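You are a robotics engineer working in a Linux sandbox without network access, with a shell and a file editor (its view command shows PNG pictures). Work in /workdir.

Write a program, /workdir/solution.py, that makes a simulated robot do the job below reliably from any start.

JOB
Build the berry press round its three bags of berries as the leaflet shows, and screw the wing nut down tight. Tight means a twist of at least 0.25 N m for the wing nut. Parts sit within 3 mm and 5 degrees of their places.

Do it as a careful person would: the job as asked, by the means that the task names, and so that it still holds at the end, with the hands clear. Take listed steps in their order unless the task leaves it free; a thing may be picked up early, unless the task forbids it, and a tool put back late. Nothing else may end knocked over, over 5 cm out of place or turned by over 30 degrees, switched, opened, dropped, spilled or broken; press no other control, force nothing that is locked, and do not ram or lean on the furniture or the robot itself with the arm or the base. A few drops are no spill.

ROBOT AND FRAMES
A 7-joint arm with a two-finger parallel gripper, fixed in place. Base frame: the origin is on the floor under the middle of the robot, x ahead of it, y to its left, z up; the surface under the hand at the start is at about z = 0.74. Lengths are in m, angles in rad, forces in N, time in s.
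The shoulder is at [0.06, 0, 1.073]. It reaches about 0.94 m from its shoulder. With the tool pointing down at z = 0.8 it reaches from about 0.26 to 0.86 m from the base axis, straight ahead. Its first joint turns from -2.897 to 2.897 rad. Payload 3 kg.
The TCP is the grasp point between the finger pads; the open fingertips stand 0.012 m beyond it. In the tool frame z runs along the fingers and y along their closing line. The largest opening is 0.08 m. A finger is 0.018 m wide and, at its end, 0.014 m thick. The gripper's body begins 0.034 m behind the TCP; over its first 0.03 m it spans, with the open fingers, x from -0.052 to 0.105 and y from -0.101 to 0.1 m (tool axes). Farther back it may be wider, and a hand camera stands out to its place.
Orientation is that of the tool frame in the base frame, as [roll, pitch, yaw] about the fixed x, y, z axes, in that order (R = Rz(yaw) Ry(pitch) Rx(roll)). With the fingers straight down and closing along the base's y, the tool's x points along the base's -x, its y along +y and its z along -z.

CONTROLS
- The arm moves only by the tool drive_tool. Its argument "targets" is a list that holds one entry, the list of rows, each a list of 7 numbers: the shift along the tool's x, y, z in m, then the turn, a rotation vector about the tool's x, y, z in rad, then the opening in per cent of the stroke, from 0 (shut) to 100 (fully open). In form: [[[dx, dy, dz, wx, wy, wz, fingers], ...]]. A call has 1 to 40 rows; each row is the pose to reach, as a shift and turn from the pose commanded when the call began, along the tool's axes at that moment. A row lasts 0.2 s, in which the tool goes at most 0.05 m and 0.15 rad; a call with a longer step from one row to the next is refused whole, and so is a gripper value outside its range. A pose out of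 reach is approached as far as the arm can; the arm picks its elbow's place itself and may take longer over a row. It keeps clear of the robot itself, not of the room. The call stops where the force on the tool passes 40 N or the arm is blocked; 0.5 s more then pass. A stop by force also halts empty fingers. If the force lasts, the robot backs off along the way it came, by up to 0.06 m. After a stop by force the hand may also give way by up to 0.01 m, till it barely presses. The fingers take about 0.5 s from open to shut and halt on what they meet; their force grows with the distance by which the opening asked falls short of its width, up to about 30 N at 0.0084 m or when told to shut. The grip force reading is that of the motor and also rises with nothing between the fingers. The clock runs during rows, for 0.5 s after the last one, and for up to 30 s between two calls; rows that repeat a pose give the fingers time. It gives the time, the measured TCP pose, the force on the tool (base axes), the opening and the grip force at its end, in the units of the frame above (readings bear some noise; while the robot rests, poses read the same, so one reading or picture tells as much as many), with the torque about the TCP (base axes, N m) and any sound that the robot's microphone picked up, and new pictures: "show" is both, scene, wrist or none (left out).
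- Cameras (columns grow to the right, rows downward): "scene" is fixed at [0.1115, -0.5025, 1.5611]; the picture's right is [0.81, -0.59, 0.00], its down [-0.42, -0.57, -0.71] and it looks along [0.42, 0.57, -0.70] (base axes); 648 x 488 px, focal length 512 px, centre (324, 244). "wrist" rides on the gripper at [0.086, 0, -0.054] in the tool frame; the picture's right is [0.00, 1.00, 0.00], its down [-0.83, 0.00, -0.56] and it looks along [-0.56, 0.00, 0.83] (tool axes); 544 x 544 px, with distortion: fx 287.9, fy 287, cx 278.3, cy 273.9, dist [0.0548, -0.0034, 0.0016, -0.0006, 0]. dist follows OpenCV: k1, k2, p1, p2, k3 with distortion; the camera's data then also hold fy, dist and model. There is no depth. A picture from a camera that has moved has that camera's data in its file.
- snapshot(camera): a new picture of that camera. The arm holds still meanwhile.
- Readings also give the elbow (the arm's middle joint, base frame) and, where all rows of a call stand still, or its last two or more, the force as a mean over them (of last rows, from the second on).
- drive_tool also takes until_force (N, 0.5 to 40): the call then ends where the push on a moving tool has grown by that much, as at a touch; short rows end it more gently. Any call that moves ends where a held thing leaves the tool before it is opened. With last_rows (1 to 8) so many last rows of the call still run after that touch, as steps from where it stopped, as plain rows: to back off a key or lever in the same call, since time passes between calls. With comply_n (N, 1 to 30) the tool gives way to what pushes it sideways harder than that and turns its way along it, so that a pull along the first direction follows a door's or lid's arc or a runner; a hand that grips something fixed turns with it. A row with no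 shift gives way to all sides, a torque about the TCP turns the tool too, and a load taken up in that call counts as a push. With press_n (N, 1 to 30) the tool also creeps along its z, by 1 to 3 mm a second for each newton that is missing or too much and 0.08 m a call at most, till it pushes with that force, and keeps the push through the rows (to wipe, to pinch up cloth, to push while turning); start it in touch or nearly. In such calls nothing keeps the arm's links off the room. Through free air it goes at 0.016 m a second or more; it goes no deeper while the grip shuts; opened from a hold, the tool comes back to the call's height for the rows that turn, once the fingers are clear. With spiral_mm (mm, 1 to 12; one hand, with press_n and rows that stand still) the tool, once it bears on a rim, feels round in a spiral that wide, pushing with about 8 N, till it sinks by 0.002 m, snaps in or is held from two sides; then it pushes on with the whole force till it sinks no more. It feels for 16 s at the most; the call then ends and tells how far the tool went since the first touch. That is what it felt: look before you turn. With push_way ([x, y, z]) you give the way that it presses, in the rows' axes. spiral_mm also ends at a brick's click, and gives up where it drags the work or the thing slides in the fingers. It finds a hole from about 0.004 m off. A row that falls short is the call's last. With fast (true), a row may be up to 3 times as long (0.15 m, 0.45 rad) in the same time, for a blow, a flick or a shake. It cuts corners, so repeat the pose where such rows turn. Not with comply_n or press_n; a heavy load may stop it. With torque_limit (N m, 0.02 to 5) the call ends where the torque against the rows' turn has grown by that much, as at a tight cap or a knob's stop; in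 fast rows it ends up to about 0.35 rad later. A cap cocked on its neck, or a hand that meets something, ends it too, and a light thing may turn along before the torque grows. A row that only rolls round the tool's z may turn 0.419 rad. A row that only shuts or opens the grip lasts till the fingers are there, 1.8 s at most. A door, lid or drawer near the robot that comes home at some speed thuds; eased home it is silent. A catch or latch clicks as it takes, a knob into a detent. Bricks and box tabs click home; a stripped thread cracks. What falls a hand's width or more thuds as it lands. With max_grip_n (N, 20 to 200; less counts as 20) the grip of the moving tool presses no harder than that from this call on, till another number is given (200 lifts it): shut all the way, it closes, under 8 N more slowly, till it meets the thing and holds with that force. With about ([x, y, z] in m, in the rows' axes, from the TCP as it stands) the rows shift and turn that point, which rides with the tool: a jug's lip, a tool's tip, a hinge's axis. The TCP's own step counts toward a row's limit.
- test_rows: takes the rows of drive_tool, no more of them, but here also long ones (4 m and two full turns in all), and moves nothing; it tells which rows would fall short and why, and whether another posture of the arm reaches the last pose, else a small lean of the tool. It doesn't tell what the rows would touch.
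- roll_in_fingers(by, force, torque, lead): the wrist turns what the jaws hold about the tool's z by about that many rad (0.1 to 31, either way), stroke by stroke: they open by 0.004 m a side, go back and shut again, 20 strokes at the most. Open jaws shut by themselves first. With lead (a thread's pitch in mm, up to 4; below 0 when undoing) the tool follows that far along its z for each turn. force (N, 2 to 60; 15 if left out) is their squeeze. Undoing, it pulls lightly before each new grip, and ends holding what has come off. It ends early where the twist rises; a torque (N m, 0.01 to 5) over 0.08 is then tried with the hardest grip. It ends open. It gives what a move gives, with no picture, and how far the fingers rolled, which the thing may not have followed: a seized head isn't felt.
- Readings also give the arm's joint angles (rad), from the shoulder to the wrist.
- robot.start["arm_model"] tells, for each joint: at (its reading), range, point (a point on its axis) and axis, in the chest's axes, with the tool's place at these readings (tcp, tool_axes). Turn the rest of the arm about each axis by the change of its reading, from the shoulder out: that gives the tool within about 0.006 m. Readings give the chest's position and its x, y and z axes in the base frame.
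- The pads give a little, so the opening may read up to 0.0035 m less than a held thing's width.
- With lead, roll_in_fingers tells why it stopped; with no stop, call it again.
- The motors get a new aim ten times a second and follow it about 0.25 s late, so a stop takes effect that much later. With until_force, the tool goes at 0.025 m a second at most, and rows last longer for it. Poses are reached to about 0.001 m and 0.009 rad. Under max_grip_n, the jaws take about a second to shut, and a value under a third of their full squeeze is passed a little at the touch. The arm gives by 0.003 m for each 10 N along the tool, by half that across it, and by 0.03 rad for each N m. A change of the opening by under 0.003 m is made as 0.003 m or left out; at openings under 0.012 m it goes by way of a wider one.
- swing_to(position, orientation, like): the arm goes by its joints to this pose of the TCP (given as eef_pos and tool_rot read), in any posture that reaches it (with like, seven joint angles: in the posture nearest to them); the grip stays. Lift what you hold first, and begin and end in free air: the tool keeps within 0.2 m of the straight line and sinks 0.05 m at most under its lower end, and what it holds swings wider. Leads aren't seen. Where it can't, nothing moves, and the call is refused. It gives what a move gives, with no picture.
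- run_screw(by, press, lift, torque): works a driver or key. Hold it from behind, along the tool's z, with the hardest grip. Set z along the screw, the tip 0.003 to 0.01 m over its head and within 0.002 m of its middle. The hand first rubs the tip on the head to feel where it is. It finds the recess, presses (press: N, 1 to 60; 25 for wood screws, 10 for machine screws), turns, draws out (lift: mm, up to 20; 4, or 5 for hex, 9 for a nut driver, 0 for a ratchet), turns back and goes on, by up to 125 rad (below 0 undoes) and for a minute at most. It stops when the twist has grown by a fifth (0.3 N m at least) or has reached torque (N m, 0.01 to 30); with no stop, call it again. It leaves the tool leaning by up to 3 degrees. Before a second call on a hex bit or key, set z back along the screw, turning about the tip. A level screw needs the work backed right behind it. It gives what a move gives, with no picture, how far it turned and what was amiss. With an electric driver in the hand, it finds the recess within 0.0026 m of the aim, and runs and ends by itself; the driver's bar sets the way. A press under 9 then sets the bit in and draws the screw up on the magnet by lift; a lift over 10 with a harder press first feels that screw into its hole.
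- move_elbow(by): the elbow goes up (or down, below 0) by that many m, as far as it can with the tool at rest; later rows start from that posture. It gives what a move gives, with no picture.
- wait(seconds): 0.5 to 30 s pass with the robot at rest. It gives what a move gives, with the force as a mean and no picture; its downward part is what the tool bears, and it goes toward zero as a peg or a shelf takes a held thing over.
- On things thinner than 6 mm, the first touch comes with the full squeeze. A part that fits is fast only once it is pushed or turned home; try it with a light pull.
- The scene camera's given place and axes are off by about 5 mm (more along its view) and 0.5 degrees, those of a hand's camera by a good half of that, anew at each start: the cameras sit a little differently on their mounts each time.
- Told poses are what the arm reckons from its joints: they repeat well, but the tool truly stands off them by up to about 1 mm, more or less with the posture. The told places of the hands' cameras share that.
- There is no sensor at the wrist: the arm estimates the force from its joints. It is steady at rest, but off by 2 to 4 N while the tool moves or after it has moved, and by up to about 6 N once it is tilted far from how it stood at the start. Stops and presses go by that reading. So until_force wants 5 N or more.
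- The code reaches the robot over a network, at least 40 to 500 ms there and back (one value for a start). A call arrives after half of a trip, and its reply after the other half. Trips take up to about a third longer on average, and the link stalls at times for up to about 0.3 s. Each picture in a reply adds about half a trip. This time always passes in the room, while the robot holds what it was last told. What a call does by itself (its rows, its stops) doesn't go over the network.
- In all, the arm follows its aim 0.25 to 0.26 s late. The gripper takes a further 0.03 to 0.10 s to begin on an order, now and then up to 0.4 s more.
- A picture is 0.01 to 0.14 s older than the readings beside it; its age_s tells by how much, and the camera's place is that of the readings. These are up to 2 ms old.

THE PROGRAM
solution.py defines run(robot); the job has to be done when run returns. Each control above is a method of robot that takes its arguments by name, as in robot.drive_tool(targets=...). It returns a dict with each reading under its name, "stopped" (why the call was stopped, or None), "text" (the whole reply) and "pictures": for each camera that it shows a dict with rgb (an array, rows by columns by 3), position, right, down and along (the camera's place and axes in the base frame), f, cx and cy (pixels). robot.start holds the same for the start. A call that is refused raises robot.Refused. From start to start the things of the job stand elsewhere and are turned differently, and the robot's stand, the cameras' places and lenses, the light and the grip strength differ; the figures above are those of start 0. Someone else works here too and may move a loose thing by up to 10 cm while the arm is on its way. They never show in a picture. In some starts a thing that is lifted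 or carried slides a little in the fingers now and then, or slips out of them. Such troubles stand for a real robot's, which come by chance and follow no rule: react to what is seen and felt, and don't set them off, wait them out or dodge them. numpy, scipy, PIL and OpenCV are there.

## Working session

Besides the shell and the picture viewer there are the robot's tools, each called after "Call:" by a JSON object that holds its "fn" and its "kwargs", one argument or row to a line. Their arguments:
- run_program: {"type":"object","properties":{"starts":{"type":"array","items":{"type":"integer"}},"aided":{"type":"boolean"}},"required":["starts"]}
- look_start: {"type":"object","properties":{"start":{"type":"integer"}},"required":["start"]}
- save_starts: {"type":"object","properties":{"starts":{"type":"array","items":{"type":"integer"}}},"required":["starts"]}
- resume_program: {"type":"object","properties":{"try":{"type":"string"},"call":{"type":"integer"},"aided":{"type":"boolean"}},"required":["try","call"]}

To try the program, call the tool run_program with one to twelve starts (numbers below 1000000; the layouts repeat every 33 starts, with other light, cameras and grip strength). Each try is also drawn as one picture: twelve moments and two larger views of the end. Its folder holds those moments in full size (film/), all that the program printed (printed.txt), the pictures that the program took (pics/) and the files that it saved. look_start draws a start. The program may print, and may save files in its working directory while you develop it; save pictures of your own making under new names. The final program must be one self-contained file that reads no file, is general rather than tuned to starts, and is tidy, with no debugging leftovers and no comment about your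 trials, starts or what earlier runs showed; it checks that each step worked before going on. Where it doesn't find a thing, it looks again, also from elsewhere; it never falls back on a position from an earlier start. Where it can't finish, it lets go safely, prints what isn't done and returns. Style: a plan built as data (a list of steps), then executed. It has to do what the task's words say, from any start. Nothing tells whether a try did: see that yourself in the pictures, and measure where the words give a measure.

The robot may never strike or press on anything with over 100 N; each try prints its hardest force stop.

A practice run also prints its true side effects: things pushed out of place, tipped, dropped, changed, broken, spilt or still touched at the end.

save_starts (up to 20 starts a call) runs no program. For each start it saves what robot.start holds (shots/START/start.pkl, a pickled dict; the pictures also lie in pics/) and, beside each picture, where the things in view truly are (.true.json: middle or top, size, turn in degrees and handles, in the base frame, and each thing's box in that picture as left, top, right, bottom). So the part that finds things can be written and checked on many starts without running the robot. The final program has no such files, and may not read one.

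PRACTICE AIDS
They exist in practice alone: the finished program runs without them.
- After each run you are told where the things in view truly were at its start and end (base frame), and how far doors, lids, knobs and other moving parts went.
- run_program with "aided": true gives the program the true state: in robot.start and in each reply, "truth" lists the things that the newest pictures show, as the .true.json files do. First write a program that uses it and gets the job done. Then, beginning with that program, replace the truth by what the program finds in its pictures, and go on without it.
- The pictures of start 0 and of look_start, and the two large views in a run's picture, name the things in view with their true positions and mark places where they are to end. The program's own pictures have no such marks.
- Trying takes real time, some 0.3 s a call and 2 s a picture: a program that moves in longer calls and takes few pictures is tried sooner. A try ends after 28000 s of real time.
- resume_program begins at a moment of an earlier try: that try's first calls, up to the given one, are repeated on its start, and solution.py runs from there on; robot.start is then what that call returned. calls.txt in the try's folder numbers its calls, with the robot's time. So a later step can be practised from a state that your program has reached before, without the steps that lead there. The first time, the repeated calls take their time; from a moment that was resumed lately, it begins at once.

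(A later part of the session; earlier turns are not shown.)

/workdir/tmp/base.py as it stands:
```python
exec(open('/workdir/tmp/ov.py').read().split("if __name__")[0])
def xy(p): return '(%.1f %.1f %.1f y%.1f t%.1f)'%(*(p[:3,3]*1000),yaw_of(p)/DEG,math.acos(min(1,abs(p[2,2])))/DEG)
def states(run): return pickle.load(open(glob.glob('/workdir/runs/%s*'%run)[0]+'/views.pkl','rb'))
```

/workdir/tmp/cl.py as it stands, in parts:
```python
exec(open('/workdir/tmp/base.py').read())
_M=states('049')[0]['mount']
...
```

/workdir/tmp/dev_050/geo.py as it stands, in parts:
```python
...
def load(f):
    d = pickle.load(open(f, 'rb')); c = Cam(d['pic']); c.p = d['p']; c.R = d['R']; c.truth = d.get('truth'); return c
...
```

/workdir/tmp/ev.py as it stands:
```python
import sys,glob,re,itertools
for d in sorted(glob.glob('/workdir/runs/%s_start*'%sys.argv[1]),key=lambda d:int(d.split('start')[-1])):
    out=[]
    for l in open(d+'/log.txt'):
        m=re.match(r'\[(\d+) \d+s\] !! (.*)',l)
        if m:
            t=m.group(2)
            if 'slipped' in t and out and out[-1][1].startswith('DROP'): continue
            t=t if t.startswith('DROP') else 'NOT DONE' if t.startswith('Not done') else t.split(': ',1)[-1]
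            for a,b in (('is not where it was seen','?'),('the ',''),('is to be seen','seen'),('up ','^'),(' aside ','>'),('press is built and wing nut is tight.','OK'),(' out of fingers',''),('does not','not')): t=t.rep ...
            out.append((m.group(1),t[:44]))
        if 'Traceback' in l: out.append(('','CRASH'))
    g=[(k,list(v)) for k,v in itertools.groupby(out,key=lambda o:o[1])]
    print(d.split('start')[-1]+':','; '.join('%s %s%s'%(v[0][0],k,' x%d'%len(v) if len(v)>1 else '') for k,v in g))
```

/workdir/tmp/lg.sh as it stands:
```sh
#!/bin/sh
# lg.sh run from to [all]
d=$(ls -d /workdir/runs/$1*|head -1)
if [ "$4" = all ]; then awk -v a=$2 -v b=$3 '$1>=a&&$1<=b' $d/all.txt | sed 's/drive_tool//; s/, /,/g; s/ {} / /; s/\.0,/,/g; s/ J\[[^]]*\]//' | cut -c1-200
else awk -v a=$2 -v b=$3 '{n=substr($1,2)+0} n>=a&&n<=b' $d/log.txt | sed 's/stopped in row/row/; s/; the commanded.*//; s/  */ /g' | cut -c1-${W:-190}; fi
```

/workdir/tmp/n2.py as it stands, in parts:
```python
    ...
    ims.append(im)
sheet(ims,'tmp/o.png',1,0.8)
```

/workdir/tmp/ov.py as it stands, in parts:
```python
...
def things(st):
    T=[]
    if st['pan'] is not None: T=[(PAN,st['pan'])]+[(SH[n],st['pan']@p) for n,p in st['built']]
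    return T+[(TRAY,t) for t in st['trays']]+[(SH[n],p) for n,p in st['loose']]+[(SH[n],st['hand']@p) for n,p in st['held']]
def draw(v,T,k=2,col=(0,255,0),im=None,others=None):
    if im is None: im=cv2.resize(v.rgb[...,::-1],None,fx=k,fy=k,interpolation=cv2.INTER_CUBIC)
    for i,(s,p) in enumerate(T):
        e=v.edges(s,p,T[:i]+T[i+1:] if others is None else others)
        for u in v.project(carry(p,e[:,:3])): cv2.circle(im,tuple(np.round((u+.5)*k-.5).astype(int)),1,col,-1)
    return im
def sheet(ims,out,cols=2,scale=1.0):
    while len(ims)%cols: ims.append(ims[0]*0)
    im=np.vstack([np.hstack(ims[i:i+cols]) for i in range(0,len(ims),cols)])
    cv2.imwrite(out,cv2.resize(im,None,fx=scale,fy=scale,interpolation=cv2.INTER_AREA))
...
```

Call:
{"fn": "run_program", "kwargs": {
  "starts": [1,2,3,4,5,6,7,8,9,10,11,12]
}}

```text
start 1: the program ran to its end; ended at 905 s after 500 calls; force stops 0; side effects: none; picture: runs/055_start1/film.png
truly, at the start (base frame, m): berry press pan middle [0.526, 0.17, 0.837], turned 98.0 degrees; muslin berry bag middle [0.699, 0.552, 0.783], turned -89.0 degrees; muslin berry bag middle [0.7, 0.462, 0.783], turned -89.0 degrees; muslin berry bag middle [0.702, 0.372, 0.783], turned -89.0 degrees; press stave middle [0.519, 0.56, 0.801], turned -89.0 degrees; press stave middle [0.52, 0.51, 0.801], turned -89.0 degrees; press stave middle [0.52, 0.46, 0.801], turned -89.0 degrees; press stave middle [0.521, 0.41, 0.801], turned -89.0 degrees; press stave middle [0.522, 0.36, 0.801], turned -89.0 degrees; press stave middle [0.604, 0.561, 0.801], turned -89.0 degrees; press stave middle [0.605, 0.511, 0.801], turned -89.0 degrees; press stave middle [0.605, 0.461, 0.801], turned -89.0 degrees; press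 stave middle [0.606, 0.411, 0.801], turned -89.0 degrees; press stave middle [0.607, 0.361, 0.801], turned -89.0 degrees; basket hoop middle [0.648, -0.102, 0.754], turned -88.0 degrees; pressing board middle [0.487, -0.091, 0.758], turned -88.0 degrees
truly, at the end (base frame, m): berry press pan middle [0.526, 0.17, 0.837], turned 98.0 degrees; muslin berry bag middle [0.524, 0.2, 0.815], turned -131.0 degrees; muslin berry bag middle [0.477, 0.163, 0.815], turned -51.0 degrees; press stave middle [0.5, 0.099, 0.833], turned -100.0 degrees; press stave middle [0.443, 0.158, 0.833], turned 8.0 degrees; press stave middle [0.481, 0.231, 0.833], turned -64.0 degrees; press stave middle [0.562, 0.216, 0.833], turned -136.0 degrees; press stave middle [0.581, 0.177, 0.833], turned -172.0 degrees; press stave middle [0.573, 0.135, 0.833], turned -28.0 degrees; press stave middle [0.542, 0.107, 0.834], turned 116.0 degrees; press stave middle [0.461, 0.119, 0.833], turned -136.0 degrees; press stave middle [0.45, 0.201, 0.833], turned -28.0 degrees; press stave middle [0.524, 0.237, 0.833], turned -99.0 degrees; basket hoop middle [0.513, 0.168, 0.884], turned -90.0 degrees; pressing board middle [0.511, 0.168, 0.868], turned -81.0 degrees; pressing block middle [0.511, 0.168, 0.897], turned -89.0 degrees
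[500 905s] !! The press is built and the wing nut is tight.
cpu 136

start 2: the program ran to its end; ended at 2070 s after 814 calls; force stops 0; side effects: none; picture: runs/055_start2/film.png
truly, at the start (base frame, m): berry press pan middle [0.595, 0.222, 0.837], turned -98.0 degrees; muslin berry bag middle [0.682, 0.624, 0.783], turned -84.0 degrees; muslin berry bag middle [0.691, 0.534, 0.783], turned -84.0 degrees; muslin berry bag middle [0.7, 0.444, 0.783], turned -84.0 degrees; press stave middle [0.502, 0.615, 0.801], turned -84.0 degrees; press stave middle [0.507, 0.566, 0.801], turned -84.0 degrees; press stave middle [0.512, 0.516, 0.801], turned -84.0 degrees; press stave middle [0.517, 0.466, 0.801], turned -84.0 degrees; press stave middle [0.522, 0.416, 0.801], turned -84.0 degrees; press stave middle [0.586, 0.624, 0.801], turned -84.0 degrees; press stave middle [0.591, 0.574, 0.801], turned -84.0 degrees; press stave middle [0.596, 0.524, 0.801], turned -84.0 degrees; press stave middle [0.601, 0.475, 0.801], turned -84.0 degrees; press stave middle [0.606, 0.425, 0.801], turned -84.0 degrees; basket hoop middle [0.651, -0.103, 0.754], turned -99.0 degrees; pressing board middle [0.496, -0.061, 0.758], turned -99.0 degrees
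truly, at the end (base frame, m): berry press pan middle [0.595, 0.222, 0.837], turned -98.0 degrees; muslin berry bag middle [0.588, 0.193, 0.815], turned -113.0 degrees; press stave middle [0.672, 0.254, 0.833], turned -152.0 degrees; press stave middle [0.68, 0.211, 0.833], turned -8.0 degrees; press stave middle [0.58, 0.157, 0.833], turned -115.0 degrees; press stave middle [0.549, 0.187, 0.833], turned -152.0 degrees; press stave middle [0.54, 0.23, 0.833], turned -8.0 degrees; press stave middle [0.597, 0.289, 0.833], turned 100.0 degrees; press stave middle [0.64, 0.283, 0.833], turned -116.0 degrees; press stave middle [0.56, 0.268, 0.833], turned -44.0 degrees; press stave middle [0.66, 0.174, 0.834], turned -44.0 degrees; press stave middle [0.623, 0.151, 0.833], turned -80.0 degrees; basket hoop middle [0.61, 0.22, 0.884], turned -99.0 degrees; pressing board middle [0.61, 0.22, 0.868], turned -98.0 degrees; pressing block middle [0.61, 0.22, 0.897], turned -97.0 degrees; thrust washer middle [0.61, 0.22, 0.915], turned -97.0 degrees
[814 2070s] !! The press is built and the wing nut is tight.
cpu 754

start 3: the program ran to its end; ended at 2173 s after 702 calls; force stops 0; side effects: none; picture: runs/055_start3/film.png
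truly, at the start (base frame, m): berry press pan middle [0.598, 0.248, 0.837], turned 70.0 degrees; muslin berry bag middle [0.67, 0.66, 0.783], turned -85.0 degrees; muslin berry bag middle [0.678, 0.57, 0.783], turned -85.0 degrees; muslin berry bag middle [0.686, 0.481, 0.783], turned -85.0 degrees; press stave middle [0.49, 0.654, 0.801], turned -85.0 degrees; press stave middle [0.495, 0.604, 0.801], turned -85.0 degrees; press stave middle [0.499, 0.554, 0.801], turned -85.0 degrees; press stave middle [0.503, 0.504, 0.801], turned -85.0 degrees; press stave middle [0.508, 0.455, 0.801], turned -85.0 degrees; press stave middle [0.575, 0.661, 0.801], turned -85.0 degrees; press stave middle [0.579, 0.612, 0.801], turned -85.0 degrees; press stave middle [0.584, 0.562, 0.801], turned -85.0 degrees; press stave middle [0.588, 0.512, 0.801], turned -85.0 degrees; press stave middle [0.593, 0.462, 0.801], turned -85.0 degrees; basket hoop middle [0.63, -0.027, 0.754], turned -93.0 degrees; pressing board middle [0.471, -0.003, 0.758], turned -93.0 degrees
truly, at the end (base frame, m): berry press pan middle [0.598, 0.248, 0.837], turned 70.0 degrees; muslin berry bag middle [0.611, 0.277, 0.815], turned 125.0 degrees; muslin berry bag middle [0.551, 0.266, 0.815], turned -44.0 degrees; muslin berry bag middle [0.591, 0.22, 0.815], turned 16.0 degrees; press stave middle [0.517, 0.233, 0.833], turned -164.0 degrees; press stave middle [0.586, 0.323, 0.833], turned -92.0 degrees; press stave middle [0.527, 0.538, 0.76], turned -81.0 degrees; press stave middle [0.652, 0.273, 0.833], turned -164.0 degrees; press stave middle [0.65, 0.23, 0.833], turned -20.0 degrees; press stave middle [0.582, 0.183, 0.833], turned 88.0 degrees; press stave middle [0.518, 0.277,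 0.833], turned -20.0 degrees; press stave middle [0.542, 0.198, 0.833], turned 52.0 degrees; press stave middle [0.545, 0.311, 0.833], turned -56.0 degrees; press stave middle [0.627, 0.309, 0.833], turned -127.0 degrees; basket hoop middle [0.63, -0.027, 0.754], turned -93.0 degrees; pressing board middle [0.471, -0.003, 0.758], turned -93.0 degrees
[702 2173s] !! Not done: stand stave 10 in its socket; leave the staves' tray where it stood; put the hoop ove
cpu 1017

start 4: the program ran to its end; ended at 307 s after 136 calls; force stops 9, the hardest at 57 N; side effects: none; picture: runs/055_start4/film.png
truly, at the start (base frame, m): berry press pan middle [0.585, 0.15, 0.837], turned -97.0 degrees; muslin berry bag middle [0.688, 0.556, 0.783], turned -85.0 degrees; muslin berry bag middle [0.695, 0.466, 0.783], turned -85.0 degrees; muslin berry bag middle [0.702, 0.376, 0.783], turned -85.0 degrees; press stave middle [0.508, 0.551, 0.801], turned -85.0 degrees; press stave middle [0.512, 0.501, 0.801], turned -85.0 degrees; press stave middle [0.516, 0.452, 0.801], turned -85.0 degrees; press stave middle [0.52, 0.402, 0.801], turned -85.0 degrees; press stave middle [0.524, 0.352, 0.801], turned -85.0 degrees; press stave middle [0.593, 0.558, 0.801], turned -85.0 degrees; press stave middle [0.597, 0.508, 0.801], turned -85.0 degrees; press stave middle [0.601, 0.458, 0.801], turned -85.0 degrees; press stave middle [0.605, 0.408, 0.801], turned -85.0 degrees; press stave middle [0.609, 0.359, 0.801], turned -85.0 degrees; basket hoop middle [0.638, -0.118, 0.754], turned -94.0 degrees; pressing board middle [0.48, -0.09, 0.758], turned -94.0 degrees
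truly, at the end (base frame, m): berry press pan middle [0.585, 0.15, 0.837], turned -97.0 degrees; muslin berry bag middle [0.579, 0.121, 0.815], turned -115.0 degrees; muslin berry bag middle [0.634, 0.174, 0.808], turned 169.0 degrees; muslin berry bag middle [0.677, 0.369, 0.783], turned -70.0 degrees; press stave middle [0.481, 0.55, 0.801], turned -86.0 degrees; press stave middle [0.484, 0.5, 0.801], turned -86.0 degrees; press stave middle [0.488, 0.45, 0.801], turned -86.0 degrees; press stave middle [0.492, 0.4, 0.801], turned -85.0 degrees; press stave middle [0.496, 0.35, 0.801], turned -85.0 degrees; press stave middle [0.566, 0.556, 0.801], turned -86.0 degrees; press stave middle [0.569, 0.506, 0.801], turned -86.0 degrees; press stave middle [0.572, 0.456, 0.801], turned -86.0 degrees; press stave middle [0.576, 0.406, 0.801], turned -85.0 degrees; press stave middle [0.581, 0.357, 0.801], turned -85.0 degrees; basket hoop middle [0.638, -0.118, 0.754], turned -94.0 degrees; pressing board middle [0.48, -0.09, 0.758], turned -94.0 degrees
[136 307s] !! Not done: stand bag 2 between the ribs; stand bag 3 between the ribs; stand stave 1 in its socke
cpu 43

start 5: the program ran to its end; ended at 1209 s after 510 calls; force stops 0; side effects: none; picture: runs/055_start5/film.png
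truly, at the start (base frame, m): berry press pan middle [0.59, 0.202, 0.837], turned 101.0 degrees; muslin berry bag middle [0.751, 0.581, 0.783], turned -90.0 degrees; muslin berry bag middle [0.751, 0.491, 0.783], turned -90.0 degrees; muslin berry bag middle [0.75, 0.401, 0.783], turned -90.0 degrees; press stave middle [0.571, 0.592, 0.801], turned -90.0 degrees; press stave middle [0.571, 0.542, 0.801], turned -90.0 degrees; press stave middle [0.571, 0.492, 0.801], turned -90.0 degrees; press stave middle [0.57, 0.442, 0.801], turned -90.0 degrees; press stave middle [0.57, 0.392, 0.801], turned -90.0 degrees; press stave middle [0.656, 0.591, 0.801], turned -90.0 degrees; press stave middle [0.656, 0.541, 0.801], turned -90.0 degrees; press stave middle [0.656, 0.491, 0.801], turned -90.0 degrees; press stave middle [0.655, 0.441, 0.801], turned -90.0 degrees; press stave middle [0.655, 0.391, 0.801], turned -90.0 degrees; basket hoop middle [0.7, -0.082, 0.754], turned -84.0 degrees; pressing board middle [0.539, -0.081, 0.758], turned -84.0 degrees
truly, at the end (base frame, m): berry press pan middle [0.59, 0.202, 0.837], turned 101.0 degrees; muslin berry bag middle [0.586, 0.233, 0.815], turned 160.0 degrees; muslin berry bag middle [0.541, 0.193, 0.815], turned -79.0 degrees; muslin berry bag middle [0.6, 0.173, 0.815], turned 72.0 degrees; press stave middle [0.507, 0.185, 0.833], turned -169.0 degrees; press stave middle [0.512, 0.229, 0.833], turned -25.0 degrees; press stave middle [0.572, 0.497, 0.781], turned -90.0 degrees; press stave middle [0.623, 0.25, 0.833], turned -133.0 degrees; press stave middle [0.644, 0.213, 0.833], turned -169.0 degrees; press stave middle [0.528, 0.148, 0.833], turned -133.0 degrees; press stave middle [0.54, 0.532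, 0.771], turned 123.0 degrees; press stave middle [0.664, 0.491, 0.761], turned -91.0 degrees; press stave middle [0.542, 0.26, 0.833], turned -61.0 degrees; press stave middle [0.584, 0.268, 0.833], turned -97.0 degrees; basket hoop middle [0.7, -0.082, 0.754], turned -84.0 degrees; pressing board middle [0.539, -0.081, 0.758], turned -84.0 degrees
[510 1208s] !! Not done: stand stave 8 in its socket; stand stave 9 in its socket; stand stave 10 in its socke
cpu 269

start 6: the program ran to its end; ended at 1248 s after 590 calls; force stops 0; side effects: none; picture: runs/055_start6/film.png
truly, at the start (base frame, m): berry press pan middle [0.541, 0.258, 0.837], turned -84.0 degrees; muslin berry bag middle [0.706, 0.627, 0.783], turned -89.0 degrees; muslin berry bag middle [0.707, 0.537, 0.783], turned -89.0 degrees; muslin berry bag middle [0.708, 0.447, 0.783], turned -89.0 degrees; press stave middle [0.526, 0.635, 0.801], turned -89.0 degrees; press stave middle [0.527, 0.585, 0.801], turned -89.0 degrees; press stave middle [0.527, 0.535, 0.801], turned -89.0 degrees; press stave middle [0.528, 0.485, 0.801], turned -89.0 degrees; press stave middle [0.528, 0.435, 0.801], turned -89.0 degrees; press stave middle [0.611, 0.636, 0.801], turned -89.0 degrees; press stave middle [0.612, 0.586, 0.801], turned -89.0 degrees; press stave middle [0.612, 0.536, 0.801], turned -89.0 degrees; press stave middle [0.613, 0.486, 0.801], turned -89.0 degrees; press stave middle [0.613, 0.436, 0.801], turned -89.0 degrees; basket hoop middle [0.67, -0.01, 0.754], turned -92.0 degrees; pressing board middle [0.511, 0.012, 0.758], turned -92.0 degrees
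truly, at the end (base frame, m): berry press pan middle [0.442, 0.246, 0.837], turned -85.0 degrees; muslin berry bag middle [0.492, 0.252, 0.815], turned 106.0 degrees; muslin berry bag middle [0.436, 0.275, 0.815], turned -33.0 degrees; press stave middle [0.398, 0.282, 0.834], turned 149.0 degrees; press stave middle [0.526, 0.254, 0.833], turned 5.0 degrees; press stave middle [0.484, 0.183, 0.833], turned -66.0 degrees; press stave middle [0.404, 0.201, 0.833], turned -139.0 degrees; press stave middle [0.387, 0.241, 0.833], turned -175.0 degrees; press stave middle [0.428, 0.312, 0.833], turned -67.0 degrees; press stave middle [0.472, 0.316, 0.833], turned -103.0 degrees; press stave middle [0.509, 0.294, 0.833], turned -139.0 degrees; press stave middle [0.517, 0.212, 0.833], turned 149.0 degrees; press stave middle [0.442, 0.179, 0.833], turned -103.0 degrees; basket hoop middle [0.457, 0.248, 0.884], turned -85.0 degrees; pressing board middle [0.457, 0.248, 0.868], turned -85.0 degrees; pressing block middle [0.457, 0.248, 0.897], turned -97.0 degrees
[590 1248s] !! The press is built and the wing nut is tight.
cpu 178

start 7: the program ran to its end; ended at 682 s after 409 calls; force stops 0; side effects: none; picture: runs/055_start7/film.png
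truly, at the start (base frame, m): berry press pan middle [0.59, 0.156, 0.837], turned -100.0 degrees; muslin berry bag middle [0.691, 0.541, 0.783], turned -95.0 degrees; muslin berry bag middle [0.682, 0.451, 0.783], turned -95.0 degrees; muslin berry bag middle [0.674, 0.362, 0.783], turned -95.0 degrees; press stave middle [0.512, 0.567, 0.801], turned -95.0 degrees; press stave middle [0.508, 0.518, 0.801], turned -95.0 degrees; press stave middle [0.503, 0.468, 0.801], turned -95.0 degrees; press stave middle [0.498, 0.418, 0.801], turned -95.0 degrees; press stave middle [0.494, 0.368, 0.801], turned -95.0 degrees; press stave middle [0.597, 0.559, 0.801], turned -95.0 degrees; press stave middle [0.592, 0.51, 0.801], turned -95.0 degrees; press stave middle [0.588, 0.46, 0.801], turned -95.0 degrees; press stave middle [0.583, 0.41, 0.801], turned -95.0 degrees; press stave middle [0.578, 0.36, 0.801], turned -95.0 degrees; basket hoop middle [0.668, -0.105, 0.754], turned -90.0 degrees; pressing board middle [0.508, -0.088, 0.758], turned -90.0 degrees
truly, at the end (base frame, m): berry press pan middle [0.59, 0.156, 0.837], turned -100.0 degrees; muslin berry bag middle [0.583, 0.127, 0.815], turned -101.0 degrees; press stave middle [0.637, 0.216, 0.833], turned -117.0 degrees; press stave middle [0.673, 0.142, 0.833], turned -10.0 degrees; press stave middle [0.615, 0.084, 0.833], turned -82.0 degrees; press stave middle [0.542, 0.122, 0.833], turned -154.0 degrees; press stave middle [0.535, 0.165, 0.834], turned 170.0 degrees; press stave middle [0.556, 0.204, 0.833], turned -46.0 degrees; press stave middle [0.595, 0.223, 0.834], turned -82.0 degrees; press stave middle [0.667, 0.184, 0.833], turned -154.0 degrees; press stave middle [0.652, 0.105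, 0.834], turned -46.0 degrees; press stave middle [0.572, 0.092, 0.833], turned -118.0 degrees; basket hoop middle [0.603, 0.154, 0.884], turned -93.0 degrees; pressing board middle [0.605, 0.153, 0.868], turned -99.0 degrees; pressing block middle [0.604, 0.154, 0.897], turned -89.0 degrees; thrust washer middle [0.604, 0.154, 0.915], turned -89.0 degrees
[409 682s] !! The press is built and the wing nut is tight.
cpu 41

start 8: the program ran to its end; ended at 844 s after 434 calls; force stops 0; side effects: none; picture: runs/055_start8/film.png
truly, at the start (base frame, m): berry press pan middle [0.586, 0.087, 0.837], turned -89.0 degrees; muslin berry bag middle [0.676, 0.49, 0.783], turned -88.0 degrees; muslin berry bag middle [0.68, 0.4, 0.783], turned -88.0 degrees; muslin berry bag middle [0.683, 0.31, 0.783], turned -88.0 degrees; press stave middle [0.496, 0.492, 0.801], turned -88.0 degrees; press stave middle [0.498, 0.442, 0.801], turned -88.0 degrees; press stave middle [0.5, 0.392, 0.801], turned -88.0 degrees; press stave middle [0.502, 0.343, 0.801], turned -88.0 degrees; press stave middle [0.504, 0.293, 0.801], turned -88.0 degrees; press stave middle [0.581, 0.496, 0.801], turned -88.0 degrees; press stave middle [0.583, 0.446, 0.801], turned -88.0 degrees; press stave middle [0.585, 0.396, 0.801], turned -88.0 degrees; press stave middle [0.587, 0.346, 0.801], turned -88.0 degrees; press stave middle [0.589, 0.296, 0.801], turned -88.0 degrees; basket hoop middle [0.645, -0.158, 0.754], turned -89.0 degrees; pressing board middle [0.485, -0.143, 0.758], turned -89.0 degrees
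truly, at the end (base frame, m): berry press pan middle [0.586, 0.087, 0.837], turned -89.0 degrees; muslin berry bag middle [0.583, 0.117, 0.815], turned -138.0 degrees; muslin berry bag middle [0.584, 0.057, 0.815], turned 44.0 degrees; press stave middle [0.621, 0.154, 0.833], turned -107.0 degrees; press stave middle [0.658, 0.048, 0.833], turned -35.0 degrees; press stave middle [0.581, 0.02, 0.833], turned -107.0 degrees; press stave middle [0.545, 0.045, 0.833], turned -143.0 degrees; press stave middle [0.531, 0.086, 0.833], turned -179.0 degrees; press stave middle [0.546, 0.126, 0.834], turned -35.0 degrees; press stave middle [0.578, 0.153, 0.833], turned -71.0 degrees; press stave middle [0.657, 0.129, 0.833], turned -143.0 degrees; press stave middle [0.671, 0.089, 0.833], turned 1.0 degrees; press stave middle [0.624, 0.021, 0.833], turned -71.0 degrees; basket hoop middle [0.601, 0.087, 0.884], turned -90.0 degrees; pressing board middle [0.602, 0.087, 0.868], turned -89.0 degrees; pressing block middle [0.602, 0.088, 0.897], turned -89.0 degrees
[434 844s] !! The press is built and the wing nut is tight.
cpu 51

start 9: the program ran to its end; ended at 732 s after 424 calls; force stops 0; side effects: none; picture: runs/055_start9/film.png
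truly, at the start (base frame, m): berry press pan middle [0.643, 0.068, 0.837], turned -97.0 degrees; muslin berry bag middle [0.755, 0.448, 0.783], turned -91.0 degrees; muslin berry bag middle [0.753, 0.358, 0.783], turned -91.0 degrees; muslin berry bag middle [0.752, 0.268, 0.783], turned -91.0 degrees; press stave middle [0.575, 0.461, 0.801], turned -91.0 degrees; press stave middle [0.574, 0.411, 0.801], turned -91.0 degrees; press stave middle [0.573, 0.361, 0.801], turned -91.0 degrees; press stave middle [0.572, 0.311, 0.801], turned -91.0 degrees; press stave middle [0.572, 0.261, 0.801], turned -91.0 degrees; press stave middle [0.66, 0.459, 0.801], turned -91.0 degrees; press stave middle [0.659, 0.41, 0.801], turned -91.0 degrees; press stave middle [0.658, 0.36, 0.801], turned -91.0 degrees; press stave middle [0.657, 0.31, 0.801], turned -91.0 degrees; press stave middle [0.657, 0.26, 0.801], turned -91.0 degrees; basket hoop middle [0.684, -0.197, 0.754], turned -90.0 degrees; pressing board middle [0.524, -0.18, 0.758], turned -90.0 degrees
truly, at the end (base frame, m): berry press pan middle [0.643, 0.068, 0.837], turned -97.0 degrees; muslin berry bag middle [0.646, 0.098, 0.815], turned 32.0 degrees; press stave middle [0.719, 0.099, 0.833], turned -151.0 degrees; press stave middle [0.709, 0.018, 0.833], turned -43.0 degrees; press stave middle [0.629, 0.003, 0.833], turned -115.0 degrees; press stave middle [0.597, 0.032, 0.833], turned -151.0 degrees; press stave middle [0.589, 0.074, 0.833], turned 173.0 degrees; press stave middle [0.609, 0.112, 0.834], turned -43.0 degrees; press stave middle [0.646, 0.134, 0.833], turned -79.0 degrees; press stave middle [0.688, 0.129, 0.833], turned -115.0 degrees; press stave middle [0.728, 0.057, 0.833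], turned -7.0 degrees; press stave middle [0.671, -0.003, 0.833], turned -79.0 degrees; basket hoop middle [0.659, 0.065, 0.884], turned -84.0 degrees; pressing board middle [0.659, 0.066, 0.868], turned -97.0 degrees; pressing block middle [0.659, 0.065, 0.897], turned -86.0 degrees; thrust washer middle [0.659, 0.065, 0.915], turned -86.0 degrees
[424 732s] !! The press is built and the wing nut is tight.
cpu 40

start 10: the program ran to its end; ended at 710 s after 392 calls; force stops 0; side effects: none; picture: runs/055_start10/film.png
truly, at the start (base frame, m): berry press pan middle [0.668, 0.095, 0.837], turned 88.0 degrees; muslin berry bag middle [0.735, 0.504, 0.783], turned -93.0 degrees; muslin berry bag middle [0.729, 0.414, 0.783], turned -93.0 degrees; muslin berry bag middle [0.724, 0.324, 0.783], turned -93.0 degrees; press stave middle [0.556, 0.525, 0.801], turned -93.0 degrees; press stave middle [0.553, 0.475, 0.801], turned -93.0 degrees; press stave middle [0.55, 0.425, 0.801], turned -93.0 degrees; press stave middle [0.547, 0.375, 0.801], turned -93.0 degrees; press stave middle [0.544, 0.325, 0.801], turned -93.0 degrees; press stave middle [0.641, 0.52, 0.801], turned -93.0 degrees; press stave middle [0.638, 0.47, 0.801], turned -93.0 degrees; press stave middle [0.635, 0.42, 0.801], turned -93.0 degrees; press stave middle [0.632, 0.37, 0.801], turned -93.0 degrees; press stave middle [0.629, 0.32, 0.801], turned -93.0 degrees; basket hoop middle [0.691, -0.221, 0.754], turned -106.0 degrees; pressing board middle [0.542, -0.159, 0.758], turned -106.0 degrees
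truly, at the end (base frame, m): berry press pan middle [0.668, 0.095, 0.837], turned 88.0 degrees; muslin berry bag middle [0.671, 0.064, 0.815], turned 65.0 degrees; press stave middle [0.63, 0.03, 0.833], turned -110.0 degrees; press stave middle [0.584, 0.098, 0.833], turned 178.0 degrees; press stave middle [0.678, 0.161, 0.833], turned -110.0 degrees; press stave middle [0.712, 0.134, 0.833], turned -146.0 degrees; press stave middle [0.723, 0.092, 0.833], turned 178.0 degrees; press stave middle [0.709, 0.052, 0.833], turned 142.0 degrees; press stave middle [0.673, 0.028, 0.833], turned -74.0 degrees; press stave middle [0.595, 0.056, 0.834], turned -146.0 degrees; press stave middle [0.6, 0.137, 0.834], turned -38.0 degrees; press stave middle [0.634, 0.163, 0.833], turned -74.0 degrees; basket hoop middle [0.654, 0.096, 0.884], turned -109.0 degrees; pressing board middle [0.654, 0.096, 0.868], turned -92.0 degrees; pressing block middle [0.654, 0.095, 0.897], turned -107.0 degrees; thrust washer middle [0.653, 0.096, 0.915], turned -107.0 degrees
[392 710s] !! The press is built and the wing nut is tight.
cpu 39

start 11: the program ran to its end; ended at 1528 s after 559 calls; force stops 0; side effects: none; picture: runs/055_start11/film.png
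truly, at the start (base frame, m): berry press pan middle [0.545, 0.151, 0.837], turned -69.0 degrees; muslin berry bag middle [0.673, 0.568, 0.783], turned -87.0 degrees; muslin berry bag middle [0.678, 0.478, 0.783], turned -87.0 degrees; muslin berry bag middle [0.683, 0.388, 0.783], turned -87.0 degrees; press stave middle [0.493, 0.568, 0.801], turned -87.0 degrees; press stave middle [0.496, 0.518, 0.801], turned -87.0 degrees; press stave middle [0.498, 0.468, 0.801], turned -87.0 degrees; press stave middle [0.501, 0.418, 0.801], turned -87.0 degrees; press stave middle [0.504, 0.368, 0.801], turned -87.0 degrees; press stave middle [0.578, 0.572, 0.801], turned -87.0 degrees; press stave middle [0.58, 0.522, 0.801], turned -87.0 degrees; press stave middle [0.583, 0.473, 0.801], turned -87.0 degrees; press stave middle [0.586, 0.423, 0.801], turned -87.0 degrees; press stave middle [0.589, 0.373, 0.801], turned -87.0 degrees; basket hoop middle [0.631, -0.13, 0.754], turned -88.0 degrees; pressing board middle [0.47, -0.118, 0.758], turned -88.0 degrees
truly, at the end (base frame, m): berry press pan middle [0.545, 0.151, 0.837], turned -69.0 degrees; muslin berry bag middle [0.554, 0.122, 0.815], turned -2.0 degrees; muslin berry bag middle [0.591, 0.17, 0.815], turned -176.0 degrees; muslin berry bag middle [0.532, 0.178, 0.815], turned 34.0 degrees; press stave middle [0.555, 0.226, 0.833], turned -87.0 degrees; press stave middle [0.624, 0.181, 0.833], turned -159.0 degrees; press stave middle [0.563, 0.086, 0.833], turned -86.0 degrees; press stave middle [0.486, 0.261, 0.745], turned 162.0 degrees; press stave middle [0.494, 0.131, 0.833], turned -159.0 degrees; press stave middle [0.515, 0.21, 0.833], turned -51.0 degrees; press stave middle [0.597,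 0.215, 0.833], turned -123.0 degrees; press stave middle [0.626, 0.138, 0.833], turned -15.0 degrees; press stave middle [0.603, 0.102, 0.833], turned -52.0 degrees; press stave middle [0.521, 0.097, 0.833], turned -123.0 degrees; basket hoop middle [0.631, -0.13, 0.754], turned -88.0 degrees; pressing board middle [0.47, -0.118, 0.758], turned -88.0 degrees
[559 1528s] !! Not done: stand stave 10 in its socket; leave the staves' tray where it stood; put the hoop ove
cpu 751

start 12: the program ran to its end; ended at 1645 s after 534 calls; force stops 3, the hardest at 164 N; side effects: none; picture: runs/055_start12/film.png
truly, at the start (base frame, m): berry press pan middle [0.568, 0.082, 0.837], turned 93.0 degrees; muslin berry bag middle [0.705, 0.489, 0.783], turned -91.0 degrees; muslin berry bag middle [0.704, 0.399, 0.783], turned -91.0 degrees; muslin berry bag middle [0.702, 0.309, 0.783], turned -91.0 degrees; press stave middle [0.525, 0.502, 0.801], turned -91.0 degrees; press stave middle [0.524, 0.452, 0.801], turned -91.0 degrees; press stave middle [0.524, 0.402, 0.801], turned -91.0 degrees; press stave middle [0.523, 0.352, 0.801], turned -91.0 degrees; press stave middle [0.522, 0.302, 0.801], turned -91.0 degrees; press stave middle [0.61, 0.5, 0.801], turned -91.0 degrees; press stave middle [0.609, 0.45, 0.801], turned -91.0 degrees; press stave middle [0.609, 0.4, 0.801], turned -91.0 degrees; press stave middle [0.608, 0.35, 0.801], turned -91.0 degrees; press stave middle [0.607, 0.3, 0.801], turned -91.0 degrees; basket hoop middle [0.649, -0.215, 0.754], turned -97.0 degrees; pressing board middle [0.492, -0.18, 0.758], turned -97.0 degrees
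truly, at the end (base frame, m): berry press pan middle [0.568, 0.081, 0.837], turned 92.0 degrees; muslin berry bag middle [0.568, 0.109, 0.815], turned -179.0 degrees; muslin berry bag middle [0.518, 0.079, 0.815], turned -78.0 degrees; muslin berry bag middle [0.572, 0.05, 0.815], turned 72.0 degrees; press stave middle [0.534, 0.013, 0.833], turned -106.0 degrees; press stave middle [0.53, 0.145, 0.833], turned -70.0 degrees; press stave middle [0.573, 0.147, 0.833], turned -106.0 degrees; press stave middle [0.609, 0.123, 0.833], turned -142.0 degrees; press stave middle [0.623, 0.083, 0.833], turned -178.0 degrees; press stave middle [0.577, 0.014, 0.833], turned -70.0 degrees; press stave middle [0.498, 0.037, 0.833], turned -142.0 degrees; press stave middle [0.483, 0.078, 0.833], turned -178.0 degrees; press stave middle [0.496, 0.119, 0.833], turned -34.0 degrees; press stave middle [0.7, 0.251, 0.758], turned 89.0 degrees; basket hoop middle [0.649, -0.215, 0.754], turned -97.0 degrees; pressing board middle [0.492, -0.18, 0.758], turned -97.0 degrees
[534 1645s] !! Not done: stand stave 10 in its socket; leave the staves' tray where it stood; put the hoop ove
cpu 697
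```

```bash
cd /workdir && python tmp/ev.py 055
```

```text
1: 25 bag ?; 75 DROP bag ^85>1; 103 DROP bag ^59>1; 114 DROP bag ^86>0; 207 DROP stave ^37>1; 405 DROP board ^13>1; 419 DROP board ^27>1; 429 DROP board ^8>1; 447 DROP block ^19>1; 500 The OK
2: 118 stave slipped; 148 DROP stave ^121>0; 264 DROP stave ^104>0; 341 fingers missed stave; 357 hand cannot get at stave; 395 stave ? x4; 598 no stave seen; 676 DROP hoop ^47>1; 757 DROP nut ^101>0; 765 nut ?; 814 The OK
3: 91 DROP bag ^24>1; 154 DROP stave ^22>1; 203 DROP stave ^164>44; 303 fingers missed stave; 339 DROP stave ^59>1; 353 fingers missed stave x3; 397 stave ?; 444 hand cannot get at fallen stave x4; 569 no stave seen; 581 hand cannot get at fallen stave x2; 621 no stave seen; 633 hand cannot get at fallen stave x2; 673 no stave seen x2; 702 NOT DONE
4: 26 bag ?; 77 DROP bag ^10>0; 107 arm was stopped: stopped in row 9: force on  x7; 128 arm was stopped: stopped in row 10: force on; 131 arm was stopped: stopped in row 9: force on ; 136 NOT DONE
5: 44 DROP bag ^23>2; 73 DROP bag ^49>0; 171 DROP stave ^100>0; 206 stave ?; 282 DROP stave ^179>62; 333 stave ?; 375 fingers missed stave x9; 510 NOT DONE
6: 91 DROP bag ^20>2; 141 DROP stave ^75>0; 272 DROP stave ^121>0; 336 stave ?; 356 fallen stave slipped; 410 hoop slipped; 437 DROP board ^122>0; 463 DROP block ^81>1; 474 DROP block ^99>0; 500 DROP washer ^72>0; 530 DROP nut ^91>0; 538 nut ?; 590 The OK
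7: 30 DROP bag ^59>0; 148 DROP stave ^24>0; 292 DROP hoop ^33>0; 366 DROP washer ^83>1; 392 DROP nut ^25>0; 409 The OK
8: 28 fingers missed bag; 74 bag ?; 91 DROP bag ^9>0; 132 DROP stave ^14>0; 268 DROP stave ^6>1; 356 DROP washer ^54>0; 366 DROP washer ^24>0; 377 DROP washer ^100>0; 388 DROP washer ^59>0; 401 DROP washer ^43>0; 434 The OK
9: 29 DROP bag ^66>1; 119 DROP stave ^80>1; 168 DROP stave ^31>1; 325 DROP hoop ^10>0; 373 DROP block ^93>1; 424 The OK
10: 67 DROP bag ^123>0; 78 DROP bag ^117>1; 247 DROP stave ^35>1; 356 DROP washer ^33>0; 392 The OK
11: 25 bag ?; 80 DROP bag ^106>1; 125 DROP stave ^22>0; 136 DROP stave ^80>0; 148 DROP stave ^212>98; 215 DROP stave ^74>1; 366 stave ?; 394 no stave seen; 406 hand cannot get at fallen stave; 436 no stave seen; 448 hand cannot get at fallen stave; 476 no stave seen; 488 hand cannot get at fallen stave; 516 no stave seen; 528 hand cannot get at fallen stave; 558 no stave seen; 559 NOT DONE
12: 94 DROP stave ^6>1; 132 DROP stave ^21>1; 142 DROP stave ^19>0; 230 DROP stave ^91>1; 244 DROP stave ^126>1; 344 stave ?; 364 fingers missed fallen stave; 365 arm was stopped: stopped in row 7: force on ; 395 no stave seen; 408 arm was stopped: stopped in row 20: force on; 436 no stave seen; 449 arm was stopped: stopped in row 25: force on; 477 no stave seen x3; 534 NOT DONE
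```

```bash
cd /workdir && W=170 tmp/lg.sh 055_start4 77 112 | grep -v "track pan" | head -24; echo; W=200 tmp/lg.sh 055_start12 352 450 | grep -v "track pan\|anneal\|stock False" | head -24; grep -h "^36[1-5] \|^408 \|^449 " runs/055_start12/all.txt | cut -c1-260
```

```text
[77 193s] !! DROP bag up 10 aside 0
[80 201s] track bag held 0.72 n 134 [-1.1 -0.2 8.7] [ 0.5 -0.7 0.1]
[80 201s] held (-17.4 -0.8 75.5 y10.3 t13.7)
[84 205s] stop {'until_force': 9.0} [0.6346, 0.145, 0.8578] F [-0.1, -1.7, 1.0] T [0.16, -0.07, 0.04] gap 0.0444 row 11: touch
[87 212s] track bag held 0.71 n 135 [-1. 0.1 2.7] [ 0.4 -0.1 0.1]
[87 212s] held (-18.5 -1.2 78.2 y10.3 t13.8)
[88 212s] stop {} [0.6353, 0.1444, 0.8782] F [0.7, -0.6, 0.3] T [0.13, -0.09, 0.09] gap 0.0 row 9: the held thing left the tool
[88 214s] !! stand bag 2 between the ribs: the bag slipped out of the fingers
[96 234s] tri bag 0.74 (675.4 375.0 744.3 y-0.0 t0.2)
[96 234s] close True bag (675.5 374.4 744.0 y-0.0 t0.0) hand (668.7 461.7 964.1 y-122.5 t0.2)
[100 239s] tri bag 0.74 (675.3 374.7 745.3 y-0.0 t0.2)
[100 239s] tri bag 0.20 (664.3 372.0 764.3 y-0.0 t0.9)
[100 239s] close True bag (675.7 375.0 744.0 y-0.0 t0.0) hand (675.7 374.6 883.0 y-129.9 t13.1)
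[106 251s] track bag held 0.69 n 128 [ 1.1 -0.4 -0.8] [-0. 0.6 -0. ]
[106 251s] held (-13.8 -0.3 66.7 y-129.3 t12.4)
[107 251s] stop {} [0.6399, 0.1454, 0.8962] F [0.4, -1.1, 1.3] T [0.05, -0.04, 0.01] gap 0.0464 row 9: the force on the tool passed its limit at 45 N (the readings are fr
[107 254s] !! stand bag 2 between the ribs: the arm was stopped: row 9: the force on the tool passed its limit at 45 N (the readings are from after the stop)
[109 256s] track bag held 0.66 n 127 [ 0.3 -0. -1.2] [-0.9 2.4 -0.2]
[109 256s] held (-10.7 0.8 65.9 y-129.7 t10.1)
[110 256s] stop {} [0.6412, 0.1451, 0.8934] F [0.0, -0.9, 1.4] T [0.05, -0.04, -0.12] gap 0.0472 row 9: the force on the tool passed its limit at 46 N (the readings are f
[110 259s] !! stand bag 2 between the ribs: the arm was stopped: row 9: the force on the tool passed its limit at 46 N (the readings are from after the stop)
[112 262s] track bag held 0.62 n 126 [-0.6 -0.5 -1.6] [-1.3 0.7 -0.2]
[112 262s] held (-10.5 1.9 64.4 y-129.9 t9.7)

[356 773s] stock True pan (553.5 81.2 740.0 y2.1 t0.0) trays ['(575.1 -251.3 740.0 y-6.6 t0.0)', '(599.9 400.3 740.0 y-0.8 t0.0)'] ['fallen stave0(702 253 754)', 'hoop(649 -215 744)', 'washer(556 -345
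[360 789s] close True fallen stave (700.8 253.1 753.0 y70.9 t12.2) hand (696.0 228.9 833.4 y-109.1 t19.3)
[362 793s] stop {'until_force': 10} [0.6936, 0.2285, 0.7893] F [0.9, -0.1, 1.9] T [0.14, 0.04, 0.13] gap 0.045 row 7: touch
[364 798s] !! stand stave 10 in its socket: the fingers missed the fallen stave
[365 798s] stop {} [0.6488, 0.2446, 0.8744] F [1.2, -2.8, -1.2] T [0.38, 0.19, 0.06] gap 0.045 row 7: the force on the tool passed its limit at 164 N (the readings are from after the stop)
[365 801s] !! stand stave 10 in its socket: the arm was stopped: row 7: the force on the tool passed its limit at 164 N (the readings are from after the stop)
[385 894s] stop {'position': [0.46225994500409057, 0.29696285398228855, 1.153], 'orientation': [-3.141592653589793, 2.220446049250313e-16, -2.505662984770497], 'like': [0.6359296688192959, 0.2, 0.0, 1
[395 918s] !! stand stave 10 in its socket: no stave is to be seen
[407 1010s] stock True pan (553.5 81.2 740.0 y2.1 t0.0) trays ['(575.1 -251.9 740.0 y-6.6 t0.0)', '(598.5 401.6 740.0 y-0.1 t0.0)'] ['fallen stave0(701 253 754)', 'hoop(649 -215 744)', 'block(640 -352
[408 1010s] stop {} [0.6516, 0.2449, 0.8829] F [0.8, -1.8, 1.0] T [0.33, 0.06, 0.14] gap 0.045 row 20: the force on the tool passed its limit at 71 N (the readings are from after the stop)
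[408 1026s] !! stand stave 10 in its socket: the arm was stopped: row 20: the force on the tool passed its limit at 71 N (the readings are from after the stop)
[436 1136s] !! stand stave 10 in its socket: no stave is to be seen
[448 1224s] stock True pan (553.5 81.2 740.0 y2.1 t0.0) trays ['(574.8 -251.5 740.0 y-6.5 t0.0)', '(599.8 402.0 740.0 y-0.6 t0.0)'] ['fallen stave0(701 253 753)', 'hoop(649 -215 744)', 'washer(555 -34
[449 1224s] stop {} [0.6507, 0.2431, 0.8796] F [0.2, -3.9, 0.2] T [0.44, 0.07, 0.14] gap 0.045 row 25: the force on the tool passed its limit at 73 N (the readings are from after the stop)
[449 1239s] !! stand stave 10 in its socket: the arm was stopped: row 25: the force on the tool passed its limit at 73 N (the readings are from after the stop)
361 792.7 drive_tool n7 last[9.5, -6.7, 35.0, 11.5, -14.6, -1.4, 56.2] {} -> [693.0, 227.7, 796.6] rpy[-4.2, 26.6, 69.6] F[0.2, -0.4, 0.2] T[0.07, 0.06, 0.11] gap 0.0450 J[-0.22, 0.82, 0.55, 1.86, 0.14, 0.38, -1.21] 
362 794.9 drive_tool n15 last[16.0, -2.2, 31.9, 0.0, 0.0, -0.0, 56.2] {'until_force': 10} -> [693.6, 228.5, 789.3] rpy[-4.2, 26.1, 69.9] F[0.9, -0.1, 1.9] T[0.14, 0.04, 0.13] gap 0.0450 J[-0.2, 0.83, 0.53, 1.84, 0.13, 0.38, -1.21] stopped in row 7: the force o
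363 796.2 drive_tool n2 last[0.0, 0.0, 0.0, 0.0, 0.0, 0.0, 56.2] {} -> [693.4, 228.4, 789.6] rpy[-3.8, 26.2, 70.3] F[3.0, 2.2, 2.4] T[-0.1, 0.21, 0.26] gap 0.0450 J[-0.2, 0.83, 0.53, 1.85, 0.13, 0.38, -1.21] 
364 797.9 drive_tool n4 last[-22.4, 3.1, -44.6, 0.0, 0.0, 0.0, 56.2] {} -> [693.4, 227.8, 838.7] rpy[-3.9, 26.5, 70.0] F[1.1, -1.3, 1.0] T[0.35, -0.01, 0.16] gap 0.0450 J[-0.24, 0.73, 0.57, 1.88, 0.15, 0.44, -1.19] 
365 800.8 drive_tool n7 last[-9.7, 46.3, -19.2, 0.0, 0.0, -0.0, 56.2] {} -> [648.8, 244.6, 874.4] rpy[-4.1, 21.2, 71.0] F[1.2, -2.8, -1.2] T[0.38, 0.19, 0.06] gap 0.0450 J[-0.19, 0.55, 0.56, 2.02, 0.13, 0.49, -1.09] stopped in row 7: the force on the tool pass
408 1026.4 drive_tool n20 last[-249.4, -359.8, 167.5, 3.0, -40.6, 71.5, 56.2] {} -> [651.6, 244.9, 882.9] rpy[-4.1, 26.8, 69.5] F[0.8, -1.8, 1.0] T[0.33, 0.06, 0.14] gap 0.0450 J[0.23, 0.47, 0.13, 2.01, 0.72, 0.54, -1.5] stopped in row 20: the force on the too
449 1238.8 drive_tool n25 last[-64.2, 197.6, 226.3, 9.6, -27.2, 128.5, 56.2] {} -> [650.7, 243.1, 879.6] rpy[-3.5, 25.7, 69.7] F[0.2, -3.9, 0.2] T[0.44, 0.07, 0.14] gap 0.0450 J[0.1, 0.48, 0.27, 2.02, 0.59, 0.49, -1.41] stopped in row 25: the force on the tool
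```

```bash
cd /workdir && export OMP_NUM_THREADS=1 && python - <<'E'
exec(open('/workdir/tmp/base.py').read())
ims=[]
for R,n in (('055_start3',350),('055_start3',575),('055_start5',371),('055_start5',340),('055_start11',400),('055_start12',360)):
    ns=[s['n'] for s in states(R+'/')] if 0 else [s['n'] for s in states(R)]
    n=min(ns,key=lambda k:abs(k-n)); v,st=load(R,n); im=draw(v,things(st)); cv2.putText(im,R[9:]+':%d'%n,(10,40),0,1.3,(255,0,0),3); ims.append(im)
sheet(ims,'tmp/o.png',3,0.48)
E
W=150 tmp/lg.sh 055_start3 339 445 | grep "close\|stop\|stock T\|!!" | head -16; W=150 tmp/lg.sh 055_start5 333 390 | grep "close\|stop\|stock T\|!!" | head -9;  grep "^\[406 .*stock" runs/055_start11/log.txt | cut -c130-200
```

```text
[339 716s] !! DROP stave up 59 aside 1
[339 716s] !! stand stave 8 in its socket: the stave slipped out of the fingers
[347 730s] close True stave (501.1 656.7 756.5 y4.1 t0.0) hand (498.8 649.7 967.0 y-103.7 t0.1)
[353 744s] !! stand stave 8 in its socket: the fingers missed the stave
[361 758s] close True stave (488.9 656.4 752.5 y7.6 t0.0) hand (499.0 650.2 967.2 y-103.5 t0.1)
[367 773s] !! stand stave 8 in its socket: the fingers missed the stave
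[375 786s] close True stave (504.4 556.0 744.0 y6.1 t0.0) hand (503.8 540.0 967.6 y-109.0 t0.3)
[381 798s] !! stand stave 8 in its socket: the fingers missed the stave
[389 818s] close True stave (452.7 651.2 744.0 y2.1 t0.0) hand (490.5 649.8 976.0 y-103.1 t0.3)
[397 839s] close False stave (452.7 651.2 744.0 y2.1 t0.0) hand (454.4 644.3 967.4 y-101.2 t0.1)
[397 839s] !! stand stave 8 in its socket: the stave is not where it was seen
[409 899s] stock True pan (584.3 253.5 740.0 y-19.6 t0.0) trays ['(558.6 -66.5 740.0 y-2.6 t0.0)', '(493.9 555.7 740.0 y5.4 t0.0)'] ['fallen stave1(43
[413 918s] close True fallen stave (431.8 550.2 744.0 y4.9 t0.0) hand (384.5 545.6 843.6 y-174.7 t2.5)
[422 940s] stop {'until_force': 7} [0.407, 0.3539, 0.8427] F [2.4, 0.1, 5.5] T [0.29, 0.4, -0.15] gap 0.0094 row 6: touch
[427 951s] stop {'position': [0.4099215058686471, 0.3571483441521441, 1.153], 'orientation': [-3.141592653589793, 2.220446049250313e-16, -2.3459740195
[431 962s] close True stave (418.3 349.1 740.0 y159.9 t0.0) hand (420.3 350.7 926.7 y-19.9 t0.1)
[333 738s] close False stave (589.2 543.0 744.0 y-0.6 t0.0) hand (589.2 542.9 960.0 y-114.0 t0.2)
[333 738s] !! stand stave 8 in its socket: the stave is not where it was seen
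[369 890s] close True stave (572.3 501.5 736.1 y5.0 t3.4) hand (583.5 501.2 959.9 y-116.1 t0.2)
[375 904s] !! stand stave 8 in its socket: the fingers missed the stave
[383 922s] close True stave (564.5 500.2 733.9 y3.6 t4.3) hand (573.1 500.4 952.3 y-115.5 t0.3)
)'] ['fallen stave0(486 262 741)', 'hoop(632 -130 744)', 'washer(558 -2
```

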